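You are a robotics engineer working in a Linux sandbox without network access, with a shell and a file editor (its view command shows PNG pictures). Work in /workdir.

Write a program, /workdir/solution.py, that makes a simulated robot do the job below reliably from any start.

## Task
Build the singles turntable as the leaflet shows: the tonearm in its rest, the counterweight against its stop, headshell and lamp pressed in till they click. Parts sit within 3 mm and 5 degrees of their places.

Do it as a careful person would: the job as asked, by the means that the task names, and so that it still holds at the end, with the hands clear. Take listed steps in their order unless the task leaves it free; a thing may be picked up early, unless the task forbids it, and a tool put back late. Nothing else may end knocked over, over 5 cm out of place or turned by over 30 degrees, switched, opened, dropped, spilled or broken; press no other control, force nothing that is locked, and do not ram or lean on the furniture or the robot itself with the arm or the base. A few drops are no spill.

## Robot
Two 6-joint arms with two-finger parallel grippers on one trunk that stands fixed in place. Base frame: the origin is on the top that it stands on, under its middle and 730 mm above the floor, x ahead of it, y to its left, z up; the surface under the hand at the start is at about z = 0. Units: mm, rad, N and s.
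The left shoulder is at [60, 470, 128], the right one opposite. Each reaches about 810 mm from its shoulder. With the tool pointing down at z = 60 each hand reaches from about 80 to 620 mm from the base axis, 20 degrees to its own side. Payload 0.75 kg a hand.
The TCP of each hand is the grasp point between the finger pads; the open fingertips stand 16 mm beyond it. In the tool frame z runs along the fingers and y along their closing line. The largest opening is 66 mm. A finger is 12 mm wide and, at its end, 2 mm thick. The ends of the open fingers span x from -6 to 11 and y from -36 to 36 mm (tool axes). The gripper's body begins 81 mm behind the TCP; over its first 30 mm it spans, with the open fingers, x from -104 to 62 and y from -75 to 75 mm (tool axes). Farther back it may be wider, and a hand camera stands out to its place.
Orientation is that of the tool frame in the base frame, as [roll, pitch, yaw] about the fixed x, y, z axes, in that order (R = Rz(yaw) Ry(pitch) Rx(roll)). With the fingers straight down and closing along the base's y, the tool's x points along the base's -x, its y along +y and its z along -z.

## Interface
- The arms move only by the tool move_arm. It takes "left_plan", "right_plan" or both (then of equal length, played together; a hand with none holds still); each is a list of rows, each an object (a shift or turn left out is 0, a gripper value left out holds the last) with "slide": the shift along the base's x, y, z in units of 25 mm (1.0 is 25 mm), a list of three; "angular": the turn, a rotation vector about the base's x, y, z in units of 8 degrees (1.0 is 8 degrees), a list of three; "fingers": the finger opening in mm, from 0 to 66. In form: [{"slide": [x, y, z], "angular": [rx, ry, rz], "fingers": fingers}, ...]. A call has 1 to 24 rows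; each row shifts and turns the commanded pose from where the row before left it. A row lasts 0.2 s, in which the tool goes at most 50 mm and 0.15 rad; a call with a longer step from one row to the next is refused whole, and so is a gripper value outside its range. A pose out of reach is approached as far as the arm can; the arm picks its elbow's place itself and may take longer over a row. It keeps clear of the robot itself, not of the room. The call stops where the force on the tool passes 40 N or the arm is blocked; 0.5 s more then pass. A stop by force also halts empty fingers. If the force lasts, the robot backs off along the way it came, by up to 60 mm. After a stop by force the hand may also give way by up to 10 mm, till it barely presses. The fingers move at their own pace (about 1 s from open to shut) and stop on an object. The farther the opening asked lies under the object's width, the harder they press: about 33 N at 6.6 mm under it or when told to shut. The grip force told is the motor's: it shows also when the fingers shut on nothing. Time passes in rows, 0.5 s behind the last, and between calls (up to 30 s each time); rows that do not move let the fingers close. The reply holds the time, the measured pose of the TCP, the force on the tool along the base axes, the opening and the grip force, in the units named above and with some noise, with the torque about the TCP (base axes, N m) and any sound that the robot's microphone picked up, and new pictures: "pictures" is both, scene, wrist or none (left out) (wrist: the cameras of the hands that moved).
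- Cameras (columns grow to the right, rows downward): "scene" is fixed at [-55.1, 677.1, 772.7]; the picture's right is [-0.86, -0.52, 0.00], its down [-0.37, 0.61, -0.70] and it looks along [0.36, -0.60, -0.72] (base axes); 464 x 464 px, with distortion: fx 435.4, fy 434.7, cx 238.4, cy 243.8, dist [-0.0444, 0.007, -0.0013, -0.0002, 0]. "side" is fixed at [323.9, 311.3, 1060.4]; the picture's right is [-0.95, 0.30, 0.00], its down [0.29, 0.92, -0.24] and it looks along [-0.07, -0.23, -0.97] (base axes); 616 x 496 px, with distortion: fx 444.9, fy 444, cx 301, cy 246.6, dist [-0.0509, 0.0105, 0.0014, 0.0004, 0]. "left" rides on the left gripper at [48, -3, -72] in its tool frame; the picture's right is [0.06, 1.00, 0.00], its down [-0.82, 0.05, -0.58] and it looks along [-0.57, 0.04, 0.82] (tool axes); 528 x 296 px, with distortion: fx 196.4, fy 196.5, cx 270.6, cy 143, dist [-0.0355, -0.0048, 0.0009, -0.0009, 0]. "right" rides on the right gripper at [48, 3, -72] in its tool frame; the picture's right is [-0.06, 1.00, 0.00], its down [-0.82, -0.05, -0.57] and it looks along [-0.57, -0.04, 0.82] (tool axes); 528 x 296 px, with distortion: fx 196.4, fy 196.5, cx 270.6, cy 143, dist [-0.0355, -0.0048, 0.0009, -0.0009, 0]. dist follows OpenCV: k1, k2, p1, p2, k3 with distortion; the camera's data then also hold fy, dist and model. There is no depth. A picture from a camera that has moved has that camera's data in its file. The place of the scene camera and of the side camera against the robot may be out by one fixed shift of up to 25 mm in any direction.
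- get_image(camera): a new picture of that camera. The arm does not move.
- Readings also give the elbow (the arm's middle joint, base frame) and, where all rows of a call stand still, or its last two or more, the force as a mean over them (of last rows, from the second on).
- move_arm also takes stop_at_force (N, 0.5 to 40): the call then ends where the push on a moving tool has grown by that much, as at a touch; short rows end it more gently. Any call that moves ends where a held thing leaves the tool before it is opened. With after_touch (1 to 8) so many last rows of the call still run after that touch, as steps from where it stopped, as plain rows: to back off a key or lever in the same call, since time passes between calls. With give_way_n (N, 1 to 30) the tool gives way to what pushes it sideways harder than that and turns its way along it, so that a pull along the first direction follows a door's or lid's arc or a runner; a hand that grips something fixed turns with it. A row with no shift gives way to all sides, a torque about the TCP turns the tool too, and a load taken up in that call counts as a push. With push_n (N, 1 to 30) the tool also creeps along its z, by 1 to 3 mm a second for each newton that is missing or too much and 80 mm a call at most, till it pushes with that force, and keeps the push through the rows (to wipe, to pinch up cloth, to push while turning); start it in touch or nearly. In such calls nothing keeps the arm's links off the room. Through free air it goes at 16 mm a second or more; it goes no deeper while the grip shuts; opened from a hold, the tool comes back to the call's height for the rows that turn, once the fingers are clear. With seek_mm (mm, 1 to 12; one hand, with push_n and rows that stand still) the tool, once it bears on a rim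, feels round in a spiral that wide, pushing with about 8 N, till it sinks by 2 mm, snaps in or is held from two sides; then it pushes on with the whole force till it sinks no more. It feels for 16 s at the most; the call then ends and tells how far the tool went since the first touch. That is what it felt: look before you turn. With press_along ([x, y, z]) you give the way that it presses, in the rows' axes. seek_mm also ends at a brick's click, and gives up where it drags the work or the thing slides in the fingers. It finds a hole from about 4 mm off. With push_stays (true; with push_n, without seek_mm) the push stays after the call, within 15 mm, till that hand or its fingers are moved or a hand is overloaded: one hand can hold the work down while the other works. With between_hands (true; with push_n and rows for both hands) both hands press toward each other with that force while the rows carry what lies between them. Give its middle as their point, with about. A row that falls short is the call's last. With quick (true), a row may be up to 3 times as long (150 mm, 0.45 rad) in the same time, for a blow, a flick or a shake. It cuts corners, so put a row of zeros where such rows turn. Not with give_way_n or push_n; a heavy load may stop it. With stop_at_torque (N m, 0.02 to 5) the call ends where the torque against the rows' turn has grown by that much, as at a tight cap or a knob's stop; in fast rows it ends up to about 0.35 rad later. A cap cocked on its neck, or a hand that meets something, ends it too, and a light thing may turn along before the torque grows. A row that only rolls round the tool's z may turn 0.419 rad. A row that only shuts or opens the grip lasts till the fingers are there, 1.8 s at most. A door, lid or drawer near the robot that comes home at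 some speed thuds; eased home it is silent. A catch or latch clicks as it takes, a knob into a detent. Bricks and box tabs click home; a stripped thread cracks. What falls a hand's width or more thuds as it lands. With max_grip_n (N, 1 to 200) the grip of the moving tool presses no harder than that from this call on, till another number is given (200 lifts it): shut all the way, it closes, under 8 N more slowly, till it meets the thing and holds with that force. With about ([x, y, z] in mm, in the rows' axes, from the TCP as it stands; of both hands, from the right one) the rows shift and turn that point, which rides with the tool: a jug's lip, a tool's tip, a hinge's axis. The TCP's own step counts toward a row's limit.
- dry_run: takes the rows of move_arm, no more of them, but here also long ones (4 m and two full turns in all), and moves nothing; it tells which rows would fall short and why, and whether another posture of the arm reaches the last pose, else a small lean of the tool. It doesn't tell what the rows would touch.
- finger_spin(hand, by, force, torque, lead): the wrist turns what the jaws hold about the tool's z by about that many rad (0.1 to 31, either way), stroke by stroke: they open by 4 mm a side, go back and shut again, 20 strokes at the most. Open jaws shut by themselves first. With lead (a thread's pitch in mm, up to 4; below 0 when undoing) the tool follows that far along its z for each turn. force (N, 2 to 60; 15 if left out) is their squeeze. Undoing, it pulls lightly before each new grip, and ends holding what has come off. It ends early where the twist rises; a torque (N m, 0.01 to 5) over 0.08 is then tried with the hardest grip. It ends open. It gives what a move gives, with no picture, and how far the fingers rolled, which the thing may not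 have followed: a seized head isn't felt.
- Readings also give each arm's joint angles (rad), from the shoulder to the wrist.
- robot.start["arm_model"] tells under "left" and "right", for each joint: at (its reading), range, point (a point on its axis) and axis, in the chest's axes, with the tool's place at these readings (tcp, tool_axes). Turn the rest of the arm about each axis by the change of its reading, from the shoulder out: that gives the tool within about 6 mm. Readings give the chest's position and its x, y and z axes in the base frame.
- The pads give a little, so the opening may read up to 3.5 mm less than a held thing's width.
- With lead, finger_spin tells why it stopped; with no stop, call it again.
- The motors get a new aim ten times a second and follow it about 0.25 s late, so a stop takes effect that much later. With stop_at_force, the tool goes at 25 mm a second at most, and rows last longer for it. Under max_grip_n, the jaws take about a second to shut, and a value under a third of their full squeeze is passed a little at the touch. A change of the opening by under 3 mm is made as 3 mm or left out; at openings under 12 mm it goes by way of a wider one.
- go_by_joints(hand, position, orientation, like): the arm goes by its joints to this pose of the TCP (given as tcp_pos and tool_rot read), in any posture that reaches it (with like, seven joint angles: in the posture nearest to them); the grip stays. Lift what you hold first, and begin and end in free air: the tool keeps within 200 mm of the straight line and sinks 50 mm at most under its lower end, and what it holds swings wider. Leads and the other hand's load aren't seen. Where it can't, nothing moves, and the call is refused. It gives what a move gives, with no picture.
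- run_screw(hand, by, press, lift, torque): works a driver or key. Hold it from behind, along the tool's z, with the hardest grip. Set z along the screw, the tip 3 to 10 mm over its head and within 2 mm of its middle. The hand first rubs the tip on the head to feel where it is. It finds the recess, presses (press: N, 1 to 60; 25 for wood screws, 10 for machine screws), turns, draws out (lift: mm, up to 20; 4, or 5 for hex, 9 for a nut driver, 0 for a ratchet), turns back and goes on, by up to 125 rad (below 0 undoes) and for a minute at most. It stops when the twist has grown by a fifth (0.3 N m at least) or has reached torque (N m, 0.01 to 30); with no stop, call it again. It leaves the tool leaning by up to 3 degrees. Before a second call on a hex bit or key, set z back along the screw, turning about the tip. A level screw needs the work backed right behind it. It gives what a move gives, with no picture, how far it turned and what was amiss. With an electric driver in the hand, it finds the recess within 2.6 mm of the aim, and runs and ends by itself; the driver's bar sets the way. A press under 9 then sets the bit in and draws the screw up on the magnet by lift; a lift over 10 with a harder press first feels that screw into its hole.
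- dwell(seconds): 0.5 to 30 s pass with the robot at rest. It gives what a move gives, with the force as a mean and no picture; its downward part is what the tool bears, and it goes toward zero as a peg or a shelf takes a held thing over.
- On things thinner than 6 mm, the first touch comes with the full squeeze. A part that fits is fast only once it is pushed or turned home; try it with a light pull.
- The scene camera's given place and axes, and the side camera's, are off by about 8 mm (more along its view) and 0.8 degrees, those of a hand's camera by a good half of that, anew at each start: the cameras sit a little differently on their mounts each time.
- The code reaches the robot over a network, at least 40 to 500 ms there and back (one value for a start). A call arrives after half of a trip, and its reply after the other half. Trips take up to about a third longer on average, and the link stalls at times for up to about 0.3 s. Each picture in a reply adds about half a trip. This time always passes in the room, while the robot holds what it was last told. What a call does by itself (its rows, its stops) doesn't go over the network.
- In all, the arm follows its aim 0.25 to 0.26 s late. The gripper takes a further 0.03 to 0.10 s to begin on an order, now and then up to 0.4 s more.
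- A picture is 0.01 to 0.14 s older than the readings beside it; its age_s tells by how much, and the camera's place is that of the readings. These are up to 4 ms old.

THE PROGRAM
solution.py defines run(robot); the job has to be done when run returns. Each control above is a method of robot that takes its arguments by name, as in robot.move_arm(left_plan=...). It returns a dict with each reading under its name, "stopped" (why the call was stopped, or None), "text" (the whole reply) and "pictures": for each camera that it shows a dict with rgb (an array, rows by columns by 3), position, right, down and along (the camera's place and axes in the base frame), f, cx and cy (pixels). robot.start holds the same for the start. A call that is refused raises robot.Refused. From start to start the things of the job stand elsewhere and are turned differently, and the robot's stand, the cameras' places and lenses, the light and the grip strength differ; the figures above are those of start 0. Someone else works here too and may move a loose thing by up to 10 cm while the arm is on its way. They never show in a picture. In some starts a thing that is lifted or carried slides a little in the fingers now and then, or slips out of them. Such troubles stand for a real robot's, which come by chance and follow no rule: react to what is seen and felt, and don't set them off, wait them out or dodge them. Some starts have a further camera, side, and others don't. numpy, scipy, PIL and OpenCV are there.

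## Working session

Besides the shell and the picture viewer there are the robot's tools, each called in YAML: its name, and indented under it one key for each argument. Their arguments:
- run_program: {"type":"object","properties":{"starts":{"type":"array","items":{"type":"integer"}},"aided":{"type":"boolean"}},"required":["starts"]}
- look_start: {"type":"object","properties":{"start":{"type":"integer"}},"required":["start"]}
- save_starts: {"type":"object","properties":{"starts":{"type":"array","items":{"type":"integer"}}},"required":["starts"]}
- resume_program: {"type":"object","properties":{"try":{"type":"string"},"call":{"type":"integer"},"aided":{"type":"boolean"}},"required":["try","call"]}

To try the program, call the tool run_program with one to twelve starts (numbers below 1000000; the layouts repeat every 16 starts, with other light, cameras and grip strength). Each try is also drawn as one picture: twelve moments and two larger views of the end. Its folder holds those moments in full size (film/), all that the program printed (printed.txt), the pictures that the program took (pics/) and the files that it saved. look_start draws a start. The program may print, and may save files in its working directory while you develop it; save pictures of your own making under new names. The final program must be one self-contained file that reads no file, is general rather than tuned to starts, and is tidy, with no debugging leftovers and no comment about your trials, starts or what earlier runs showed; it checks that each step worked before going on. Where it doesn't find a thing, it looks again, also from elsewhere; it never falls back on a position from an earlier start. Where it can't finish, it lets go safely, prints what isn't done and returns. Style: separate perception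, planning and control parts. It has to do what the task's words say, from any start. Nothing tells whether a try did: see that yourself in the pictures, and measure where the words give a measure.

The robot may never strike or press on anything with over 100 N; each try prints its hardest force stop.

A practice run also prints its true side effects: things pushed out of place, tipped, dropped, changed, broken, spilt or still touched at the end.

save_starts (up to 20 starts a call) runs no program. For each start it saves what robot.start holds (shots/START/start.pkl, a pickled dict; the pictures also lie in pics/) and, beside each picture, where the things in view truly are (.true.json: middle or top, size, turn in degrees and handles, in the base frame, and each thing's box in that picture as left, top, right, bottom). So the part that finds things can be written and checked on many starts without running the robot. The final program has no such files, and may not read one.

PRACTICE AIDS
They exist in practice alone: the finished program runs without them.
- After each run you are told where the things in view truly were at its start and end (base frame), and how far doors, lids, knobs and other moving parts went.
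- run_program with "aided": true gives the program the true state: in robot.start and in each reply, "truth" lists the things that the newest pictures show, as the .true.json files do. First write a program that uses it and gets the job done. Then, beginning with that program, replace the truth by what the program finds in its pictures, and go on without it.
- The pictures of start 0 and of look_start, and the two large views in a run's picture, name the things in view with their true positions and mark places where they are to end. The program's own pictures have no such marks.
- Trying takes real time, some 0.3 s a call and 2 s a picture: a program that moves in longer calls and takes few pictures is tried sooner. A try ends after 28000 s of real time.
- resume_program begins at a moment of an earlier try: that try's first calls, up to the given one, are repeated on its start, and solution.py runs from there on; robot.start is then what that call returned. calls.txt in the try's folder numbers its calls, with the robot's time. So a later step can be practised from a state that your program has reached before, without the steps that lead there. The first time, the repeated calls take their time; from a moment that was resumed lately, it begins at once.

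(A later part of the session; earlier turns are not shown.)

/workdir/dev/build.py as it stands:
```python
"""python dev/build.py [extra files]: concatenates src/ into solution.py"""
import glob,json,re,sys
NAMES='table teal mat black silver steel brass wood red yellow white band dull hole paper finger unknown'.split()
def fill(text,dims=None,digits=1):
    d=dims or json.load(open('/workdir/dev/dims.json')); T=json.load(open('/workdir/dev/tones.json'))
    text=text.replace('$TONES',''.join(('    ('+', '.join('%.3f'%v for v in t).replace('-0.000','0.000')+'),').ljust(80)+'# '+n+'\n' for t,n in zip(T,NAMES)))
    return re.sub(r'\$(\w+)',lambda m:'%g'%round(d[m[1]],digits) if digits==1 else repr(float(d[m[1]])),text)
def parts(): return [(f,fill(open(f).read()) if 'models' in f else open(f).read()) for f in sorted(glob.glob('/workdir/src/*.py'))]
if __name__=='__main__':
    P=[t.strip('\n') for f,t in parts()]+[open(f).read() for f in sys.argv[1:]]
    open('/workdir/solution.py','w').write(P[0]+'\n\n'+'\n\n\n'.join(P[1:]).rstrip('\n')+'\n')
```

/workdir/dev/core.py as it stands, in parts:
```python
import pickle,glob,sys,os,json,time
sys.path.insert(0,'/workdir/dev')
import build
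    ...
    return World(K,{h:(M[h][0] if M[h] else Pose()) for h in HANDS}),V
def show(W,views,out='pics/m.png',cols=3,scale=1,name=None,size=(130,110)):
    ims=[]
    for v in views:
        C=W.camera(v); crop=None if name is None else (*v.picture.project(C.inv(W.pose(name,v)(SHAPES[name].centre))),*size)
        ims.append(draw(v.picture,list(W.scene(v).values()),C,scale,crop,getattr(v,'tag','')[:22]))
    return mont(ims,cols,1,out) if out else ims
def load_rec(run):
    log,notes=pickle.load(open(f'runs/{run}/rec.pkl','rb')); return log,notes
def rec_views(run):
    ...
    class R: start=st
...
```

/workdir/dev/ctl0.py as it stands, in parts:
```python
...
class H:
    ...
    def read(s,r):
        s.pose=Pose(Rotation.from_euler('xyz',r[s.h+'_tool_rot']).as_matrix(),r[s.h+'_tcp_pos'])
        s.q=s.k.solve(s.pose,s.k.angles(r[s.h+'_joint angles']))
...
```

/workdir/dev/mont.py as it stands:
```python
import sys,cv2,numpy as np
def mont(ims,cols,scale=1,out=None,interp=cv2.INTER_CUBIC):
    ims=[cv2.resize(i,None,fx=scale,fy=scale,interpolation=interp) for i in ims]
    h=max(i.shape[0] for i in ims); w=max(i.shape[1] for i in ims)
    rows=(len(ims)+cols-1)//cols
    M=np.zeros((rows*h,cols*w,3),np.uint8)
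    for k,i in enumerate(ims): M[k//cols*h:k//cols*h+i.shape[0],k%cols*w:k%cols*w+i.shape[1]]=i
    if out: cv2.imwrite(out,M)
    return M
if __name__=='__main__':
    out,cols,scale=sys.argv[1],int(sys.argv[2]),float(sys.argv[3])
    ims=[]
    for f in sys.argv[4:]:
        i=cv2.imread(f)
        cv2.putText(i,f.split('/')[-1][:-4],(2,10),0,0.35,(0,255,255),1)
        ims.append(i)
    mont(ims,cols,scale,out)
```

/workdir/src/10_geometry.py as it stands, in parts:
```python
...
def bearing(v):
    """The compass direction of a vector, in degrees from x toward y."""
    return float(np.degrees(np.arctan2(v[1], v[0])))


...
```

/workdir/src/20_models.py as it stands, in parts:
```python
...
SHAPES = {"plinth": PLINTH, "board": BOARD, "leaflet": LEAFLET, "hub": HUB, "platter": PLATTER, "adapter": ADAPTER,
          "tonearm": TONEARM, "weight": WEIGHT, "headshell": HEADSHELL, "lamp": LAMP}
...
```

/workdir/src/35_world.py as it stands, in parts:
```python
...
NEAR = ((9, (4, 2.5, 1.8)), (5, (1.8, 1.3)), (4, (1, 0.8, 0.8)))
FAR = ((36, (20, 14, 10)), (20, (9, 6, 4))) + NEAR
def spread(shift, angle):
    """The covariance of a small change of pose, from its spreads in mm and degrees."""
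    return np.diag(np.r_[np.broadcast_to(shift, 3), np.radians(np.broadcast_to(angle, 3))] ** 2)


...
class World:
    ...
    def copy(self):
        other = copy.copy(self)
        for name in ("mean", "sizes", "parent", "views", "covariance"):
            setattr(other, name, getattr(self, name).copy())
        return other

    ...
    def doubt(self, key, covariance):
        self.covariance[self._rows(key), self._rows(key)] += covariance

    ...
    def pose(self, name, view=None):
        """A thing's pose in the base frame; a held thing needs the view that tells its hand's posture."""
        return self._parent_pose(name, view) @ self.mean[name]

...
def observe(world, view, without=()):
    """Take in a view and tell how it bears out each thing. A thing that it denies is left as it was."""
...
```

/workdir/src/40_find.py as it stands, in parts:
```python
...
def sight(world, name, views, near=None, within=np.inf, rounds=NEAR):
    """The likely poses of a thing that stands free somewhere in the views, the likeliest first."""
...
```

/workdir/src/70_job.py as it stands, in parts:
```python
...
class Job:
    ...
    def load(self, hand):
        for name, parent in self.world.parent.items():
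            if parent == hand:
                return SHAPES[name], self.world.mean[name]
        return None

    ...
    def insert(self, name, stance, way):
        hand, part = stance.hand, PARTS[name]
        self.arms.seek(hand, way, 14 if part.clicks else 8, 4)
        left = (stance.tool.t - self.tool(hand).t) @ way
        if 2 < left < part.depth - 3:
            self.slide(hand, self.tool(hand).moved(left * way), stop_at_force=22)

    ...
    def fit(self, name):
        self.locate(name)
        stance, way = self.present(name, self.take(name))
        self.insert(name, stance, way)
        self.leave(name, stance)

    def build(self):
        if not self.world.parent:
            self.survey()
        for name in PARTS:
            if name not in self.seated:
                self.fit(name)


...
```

run_program:
  starts: [4]

```text
start 4: the program ran to its end; ended at 149 s after 101 calls; force stops 0; side effects: none; picture: runs/016_start4/film.png
truly, at the start (base frame, mm): spoked platter middle [334.0, 333.0, 12.0], turned -16.0 degrees; spindle hub middle [358.0, -218.0, 55.0], turned 4.0 degrees; tonearm middle [341.0, -366.0, 45.0], turned -98.0 degrees; centre adapter middle [216.0, -185.0, 17.0], turned -43.0 degrees; counterweight middle [402.0, -305.0, 32.0], turned -98.0 degrees; headshell middle [262.0, -285.0, 35.0], turned -98.0 degrees; stylus lamp middle [291.0, -246.0, 24.0], turned -144.0 degrees; turntable plinth middle [275.0, 50.0, 54.0], turned -90.0 degrees; parts board middle [334.0, -290.0, 31.0], turned -98.0 degrees; turntable leaflet middle [615.0, 52.0, 133.0], turned -91.0 degrees
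truly, at the end (base frame, mm): spoked platter middle [334.0, 333.0, 12.0], turned -16.0 degrees; spindle hub middle [358.0, -218.0, 55.0], turned 4.0 degrees; tonearm middle [341.0, -366.0, 45.0], turned -98.0 degrees; centre adapter middle [216.0, -185.0, 17.0], turned -43.0 degrees; counterweight middle [402.0, -305.0, 32.0], turned -98.0 degrees; headshell middle [262.0, -285.0, 35.0], turned -98.0 degrees; stylus lamp middle [291.0, -246.0, 24.0], turned -144.0 degrees; parts board middle [334.0, -290.0, 31.0], turned -98.0 degrees; turntable plinth middle [275.0, 50.0, 54.0], turned -90.0 degrees
2 0 [ 0.4 -0.9 -0.6 -1.4 -0.2 -2.2] | [-1.9 -0.6 -0.7  0.3 -0.6  1. ] | [ 1.5  0.8  1.4 -0.4  0.  -3.2]
8 0 [-0.4 -0.6 -0.2  0.4 -0.3  0.5] | [-0.4  0.3  0.3 -0.1 -0.4  0.1] | [1.1 1.1 1.6 3.3 3.8 4. ]
8 2 [-0.4  0.4 -1.  -1.4 -0.3 -0.7] | [-0.3  0.6  0.  -0.3 -0.1  0.6] | [2.4 2.8 5.3 5.5 2.1 2. ]
still [-0.4 -0.2  0.   0. ] | [1.1 1.  1.2 1.1] | [-9.3 -8.8 -8.4 -8. ]
2 0 [1.2 0.9 0.7 0.5 0.5 0.9] | [0.9 0.6 0.1 0.2 0.  0.3] | [-14.8 -13.6 -12.6 -15.7 -16.5 -15.7]
8 0 [ 0.8  0.7  0.2  0.1 -0.3 -0.1] | [ 1.2  0.9  0.3 -0.4  1.1  0.4] | [-17.1 -16.4 -14.8 -14.6 -20.7 -17. ]
8 2 [-0.9 -1.2  0.9 -1.2 -0.7  0.6] | [-1.3  0.6  0.3  0.3 -1.6 -1.5] | [-16.3 -20.6 -19.1 -17.1 -15.2 -13.9]
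still [0.3 0.3 0.3 0.4] | [-0.6 -0.7 -0.8 -0.9] | [-5.5 -5.2 -5.1 -4.9]
3 t 0.8 [299.8 620.3  40.4] [300.4 620.3  38.8] [0.6, 2.0, 4.2] ["left joints allow a turn about the tool's z of: [2.443, -3.491]"]
  after [300.1 620.   38.5] [-0.6, 1.1, 3.6]
  up 40 [295.5 616.8  65.3]
8 t 0.9 [299.8 619.5  59.3] [299.7 619.8  55.1] [1.5, 0.6, 4.6] ["left joints allow a turn about the tool's z of: [2.443, -3.491]"]
  after [299.4 619.7  54.7] [1.3, 0.5, 4.7]
  up 40 [294.4 616.1  82.1]
5 t 0.8 [300.  619.6  75. ] [299.9 619.8  72.6] [0.7, 0.9, 4.6] ["left joints allow a turn about the tool's z of: [2.443, -3.491]"]
  after [299.6 619.6  72.3] [1.1, 0.6, 4.3]
  up 40 [294.1 615.8 100.1]
zero joints [-0.3 -0.2 -1. ] 0.799999999999983
every row is in reach
```

```bash
cd /workdir; export OMP_NUM_THREADS=1; sed -n '121,152p' runs/013_start4/notes.txt | cut -c1-230; cd dev; python - <<'EOF'
import os; os.chdir('/workdir')
import sys; sys.path.insert(0,'dev')
from core import *
log,_=load_rec('013_start4')
for i,(n,k,r) in enumerate(log):
    if isinstance(r,dict) and 'heard' in r.get('text',''): print(i,{a:b for a,b in k.items() if 'plan' not in a},[x for x in r if not x.startswith(('left','right'))],r.get('heard'))
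W,V=rec_views('013_start4')
class U(pickle.Unpickler):
    def persistent_load(s,n): return globals()[n]
ims=[]
for c in (77,81,133,187):
    st,_=U(open(f'runs/013_start4/snap{c}.pkl','rb')).load(); W=st['world']; v=max(W.views,key=lambda v:W.views.index(v)) if c!=81 else [v for v in W.views if v.hand=='left'][-1]
    ims+=show(W,[v],None,scale=1.5)
mont(ims,2,1,'pics/m.png')
EOF
```

```text
 163   =settle right 0.77  8s
 163  =present weight <right w31.5 d4 lean0 op50 c0.4>  off [32.3  0.4 -0.4] [ 0.8 -0.2 -0.1] force [1.2, 2.8, -2.7] gap 30.2 
 163  insert weight (606s)
 164   >> row 1 (right hand): it sank and bears again, or is held from two sides the right tool went since the first touch: [-8.0, -5.6, 0.2]
 164  =insert weight  off [-6.7 -5.7  0.8] [ 3.6 -2.9 -1.8] force [0.6, 2.7, -1.1] gap 29.5 
 164  leave weight (651s)
 167   =look right plin46/66 boar72/62 leaf82/10 lamp78/11 plat64/52 tone27/38! weig73/50  
 167  =leave weight  weight at [375.2 -63.3 101.1] tilt 89.2 true-est [-5.2  2.3 -1.1] tilt 88 yaw -92.0 
 167 fit headshell (656s)
 167  locate headshell (656s)
 169   =look right boar81/129 lamp78/55  
 171   =look right boar82/81 lamp79/30  
 171   =sight headshell [m474 s0.74/128 o2.8] [m474 s0.74/129 o2.8] [m409 s0.50/146 o2.6]  
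 171  =locate headshell  headshell at [ 262.7 -288.3   35.7] tilt 1.4 true-est [-0.7  3.3 -0.7] tilt 90 yaw -98.0 
 171  take headshell (667s)
 171   =choose_grip headshell <right w18.8 d8 lean0 op37 c0.0>  
 174   =look right boar80/137 lamp77/43 head79/54  
 176   =look right boar80/177 lamp70/21 head77/78  
 177   =settle right 0.81  
 180   =look right boar74/100 lamp77/45 head61/89 | held [-26.8  -0.1   4.1] ax [ -0.1   0.1 -57.3] gap 15.8 | headshell at [ 259.5 -291.7   78.7] tilt 0.7 true-est [-1.5  3.7 -0.7] tilt 90 yaw -99.0 
 180  =take headshell <right w18.8 d8 lean0 op37 c0.0> headshell at [ 259.5 -291.7   78.7] tilt 0.7 true-est [-1.5  3.7 -0.7] tilt 90 yaw -99.0 
 180  present headshell (686s)
 182   =look right plin46/132 boar52/24 tone62/71 head64/88 | held [-26.8  -0.2   4.1] ax [ -0.1   0.  -57.3] gap 15.8 | headshell at [183.3 -53.2  94.5] tilt 0.4 true-est [-5.3  1.2 -1.5] tilt 90 yaw -90.0 
 184   =look right plin46/131 boar40/27 plat70/23 tone61/86 weig80/9 head63/88 | held [-26.8  -0.2   4.1] ax [  0.   -0.  -57.3] gap 15.8 | headshell at [190.4 -58.  101.6] tilt 0.9 true-est [-5.4  1.  -0.6] tilt 89 yaw -90.0 
 187   =settle right 0.80  5s
 187  =present headshell <right w18.8 d8 lean1 op37 c0.1>  off [-12.7   0.1   0.3] [ 0.6 -0.8 -0.1] force [3.7, 8.6, -0.1] gap 15.8 
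 187  insert headshell (702s)
 188   >> row 1 (right hand): it sank and bears again, or is held from two sides the right tool went since the first touch: [1.1, 0.1, -0.9] | heard: snap
 189  =insert headshell  off [-2.6 -1.1  1.5] [1.5 1.  1.4] force [-6.6, -6.2, 2.9] gap 15.8 
 189  leave headshell (726s)
 192   =look right plin45/131 boar66/36 lamp71/18 plat53/72 tone53/74 weig79/21 head57/45  
 192  =leave headshell  headshell at [204.8 -56.  101.3] tilt 1.1 true-est [-8.8  1.  -4.3] tilt 90 yaw -92.0 
188 {'push_n': 14, 'seek_mm': 4, 'press_along': [np.float64(0.9997444367763256), np.float64(-0.011929709083214663), np.float64(-0.019202686686609037)]} ['stopped', 'text', 'time_s', 'the right tool went since the first touch', 'chest position', 'chest axes', 'heard', 'stopped in row 1 (right hand)', 'truth', 'pictures'] snapTraceback (most recent call last):
  File "<stdin>", line 12, in <module>
  File "<stdin>", line 9, in persistent_load
KeyError: 'REC'
```

View /workdir/pics/m.png

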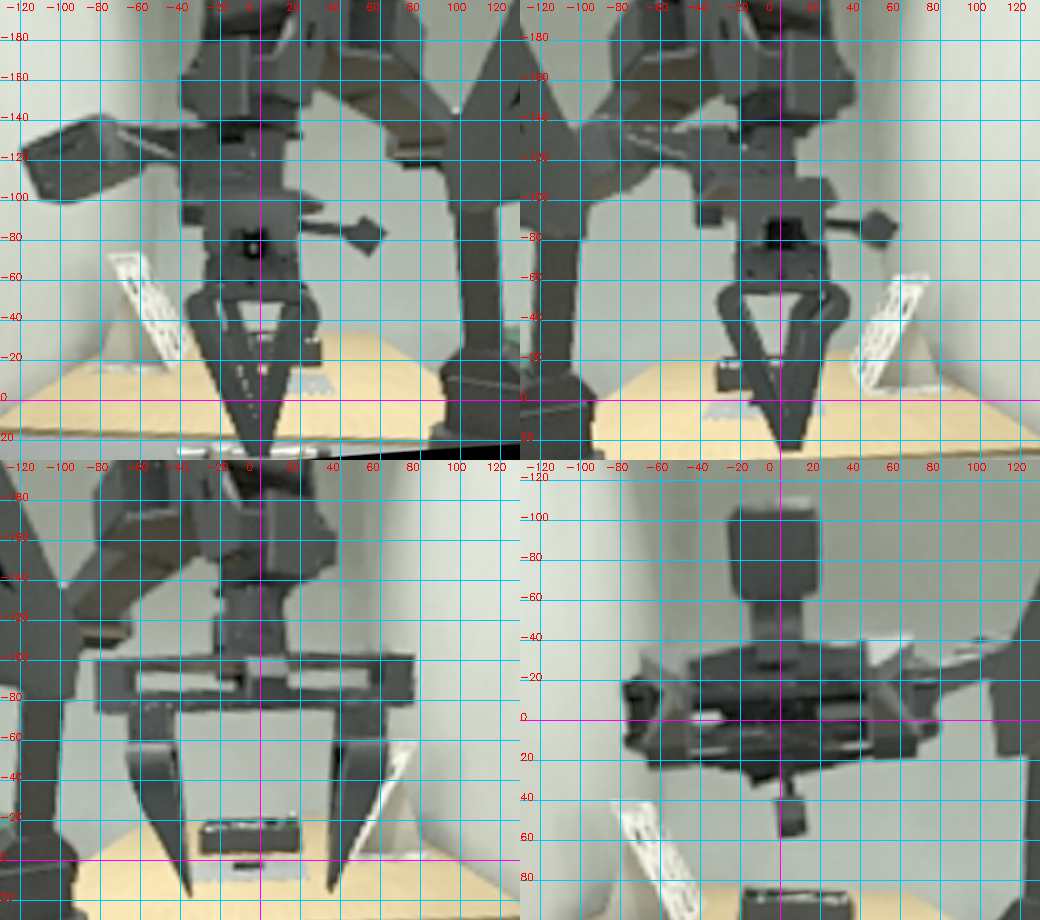

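```bash
cd /workdir; export OMP_NUM_THREADS=1; cat >> dev/core.py <<'EOF'
def load_snap(run,call):
    class U(pickle.Unpickler):
        def persistent_load(s,n): return globals().get(n)
    return U(open(f'runs/{run}/snap{call}.pkl','rb')).load()
EOF
cat > dev/v10.py <<'EOF'
from core import *
ims=[]
for c in (77,81,133,187):
    st,_=load_snap('013_start4',c); W=st['world']; v=[v for v in W.views if v.hand==('left' if c<100 else 'right')][-1]
    ims+=show(W,[v],None,scale=1.5)
mont(ims,2,1,'pics/m.png')
EOF
python dev/v10.py
```

```text
(no output)
```

View /workdir/pics/m.png

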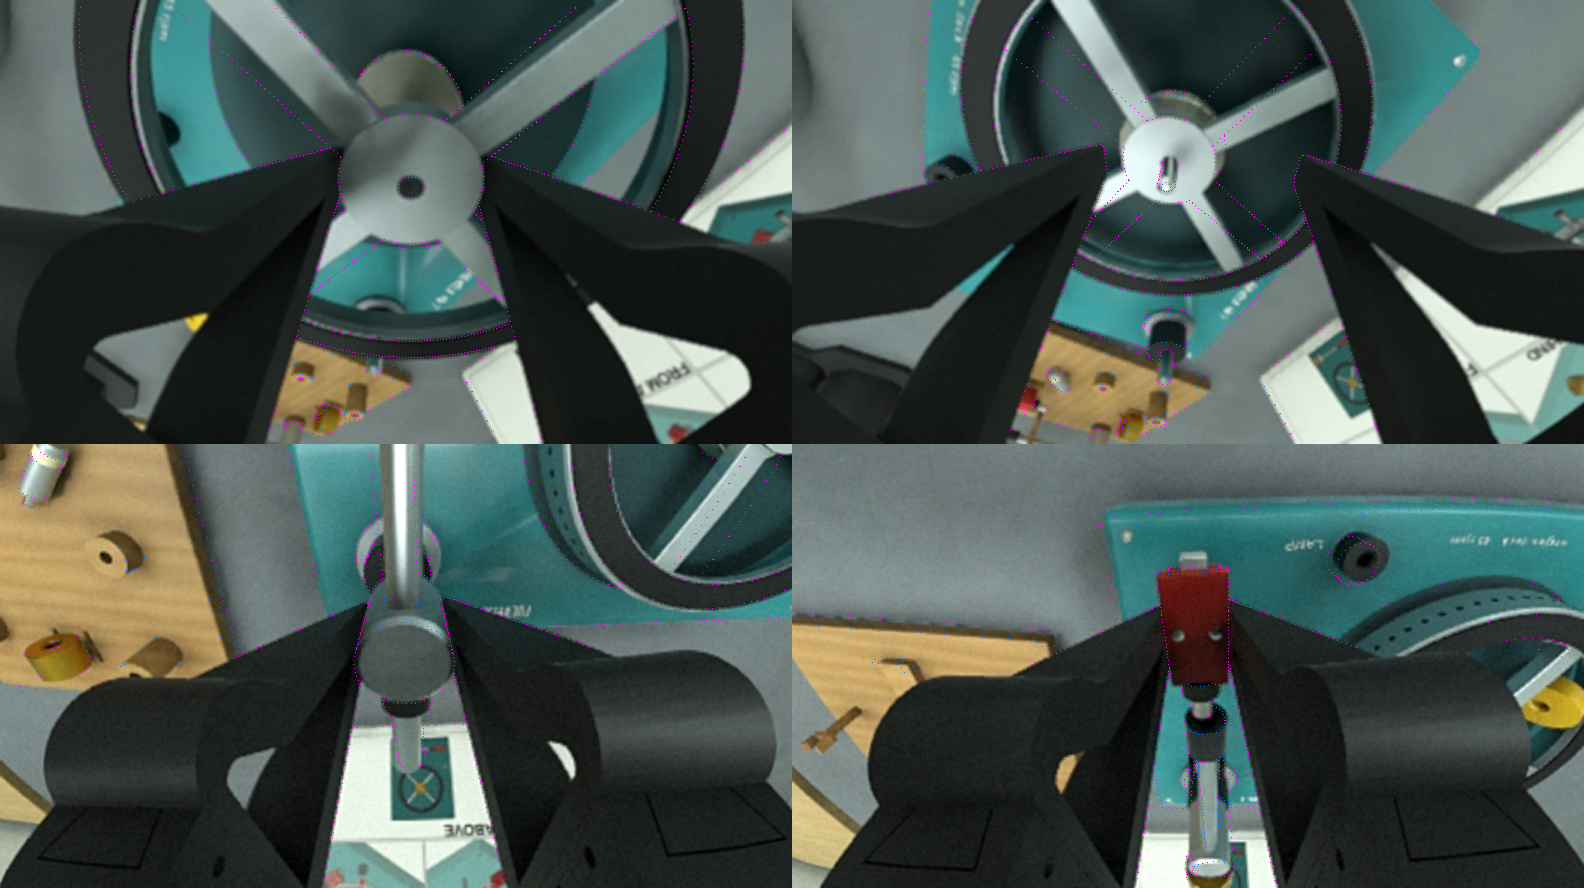

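```bash
cd /workdir; export OMP_NUM_THREADS=1; cat > dev/v11.py <<'EOF'
from core import *
W=load_snap('013_start4',51)[0]['world']; _,V=rec_views('013_start4'); V=[v for v in V if v.call in (55,57,60,62)]
for v in V: observe(W,v,['platter'])
f=sight(W,'platter',V[:3],W.pose('platter').t,60)
for e in f: print(e.merit,e.support,bearing(e.world.pose('platter').R[:,0]))
W=f[0].world; print(W.fit(V,['platter']))
mont(show(W,V[1:],None,scale=1.7)[::2],2,1,'pics/m.png')
EOF
python dev/v11.py
```

```text
997.7292268850556 Support(share=np.float64(0.6064098817943334), count=np.float64(1256.5700000000002)) 26.805932190188912
948.502202585451 Support(share=np.float64(0.5852025156011218), count=np.float64(1250.5800000000002)) 121.31697301665858
915.2965502726994 Support(share=np.float64(0.5377361553025493), count=np.float64(1238.97)) 30.158309996594628
479.10974953576454 Support(share=np.float64(0.4540505262698577), count=np.float64(1151.42)) 118.28794551026678
456.28590023040863 Support(share=np.float64(0.41362354003726964), count=np.float64(1204.63)) 120.89845077335323
{'platter': Support(share=np.float64(0.5839962281537219), count=np.float64(1831.36))}
```

View /workdir/pics/m.png

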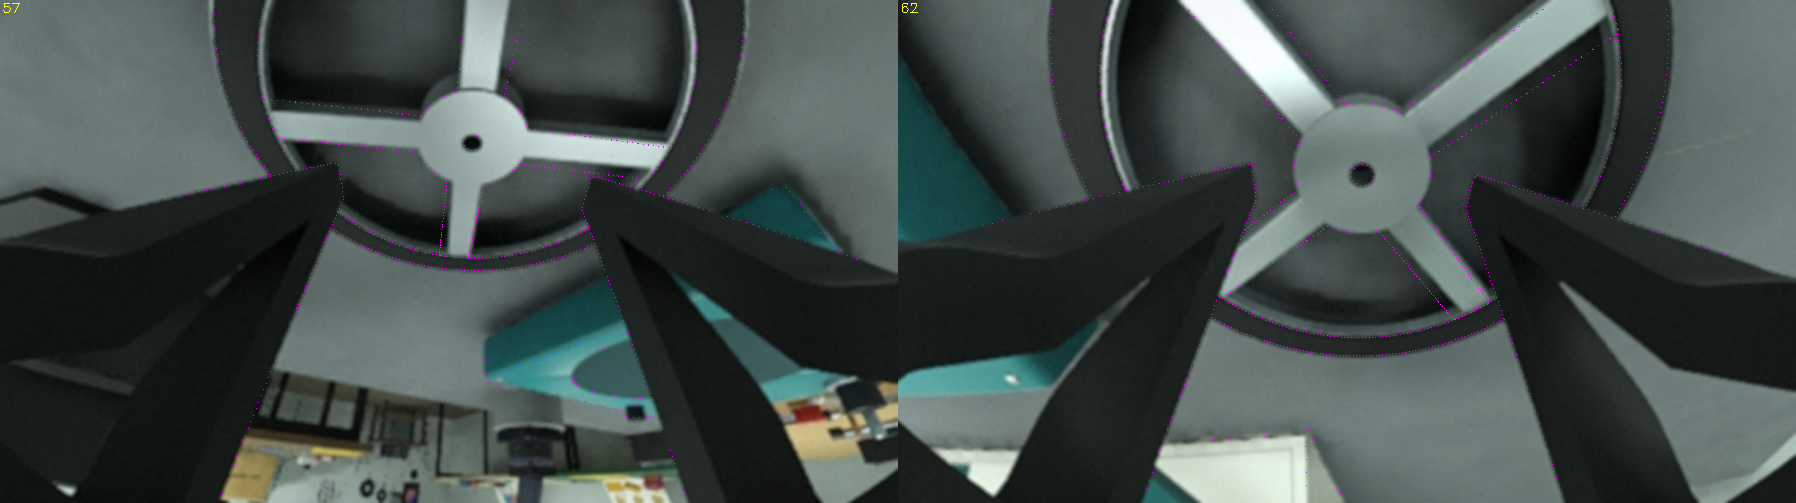

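```bash
cd /workdir; export OMP_NUM_THREADS=1; cat > dev/dimfit.py <<'EOF'
"""coordinate search of dims on the summed support of a thing in some views"""
from core import *
import core
def reshape(d):
    g=dict(vars(core)); exec(build.fill(open('src/20_models.py').read(),d,9),g); SHAPES.update(g['SHAPES'])
def score(cases,name):
    t=0;c=0
    for W,V in cases:
        s=W.copy().fit(V,[name],NEAR[1:])[name]; t+=s.share*s.count; c+=s.count
    return t/c
def search(cases,name,d,keys):
    for k,vals in keys:
        r=[]
        for v in vals: d[k]=v; reshape(d); r.append(score(cases,name))
        d[k]=float(vals[int(np.argmax(r))]); print(k,d[k],np.array(r)*100); reshape(d)
EOF
cat > dev/v12.py <<'EOF'
from dimfit import *
d=json.load(open('dev/dims.json')); d['Psw']=5.5; reshape(d)
W=load_snap('013_start4',51)[0]['world']; _,V=rec_views('013_start4'); V=[v for v in V if v.call in (55,57,60,62)]
for v in V: observe(W,v,['platter'])
W=sight(W,'platter',V[:3],W.pose('platter').t,60)[0].world; W.fit(V,['platter'],FAR[1:]); W.doubt('platter',spread(1,1))
search([(W,V)],'platter',d,[('Psw',[5,5.25,5.5,5.75,6]),('Psz1',[22,23,23.5,24,24.6]),('Pbh',[24,24.5,25,25.3]),('Psz0',[10,13.5,16,18,20])])
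print(W.fit(V,['platter']))
mont(show(W,V[1:],None,scale=1.7)[::2],2,1,'pics/m.png')
EOF
python dev/v12.py
```

```text
Psw 5.75 [67.1  73.76 78.3  80.24 80.13]
Psz1 24.0 [78.42 80.17 80.71 80.74 80.24]
Pbh 25.3 [79.31 79.85 80.49 80.67]
Psz0 16.0 [80.75 80.67 80.81 80.77 80.3 ]
{'platter': Support(share=np.float64(0.8084316636916418), count=np.float64(1673.69))}
```

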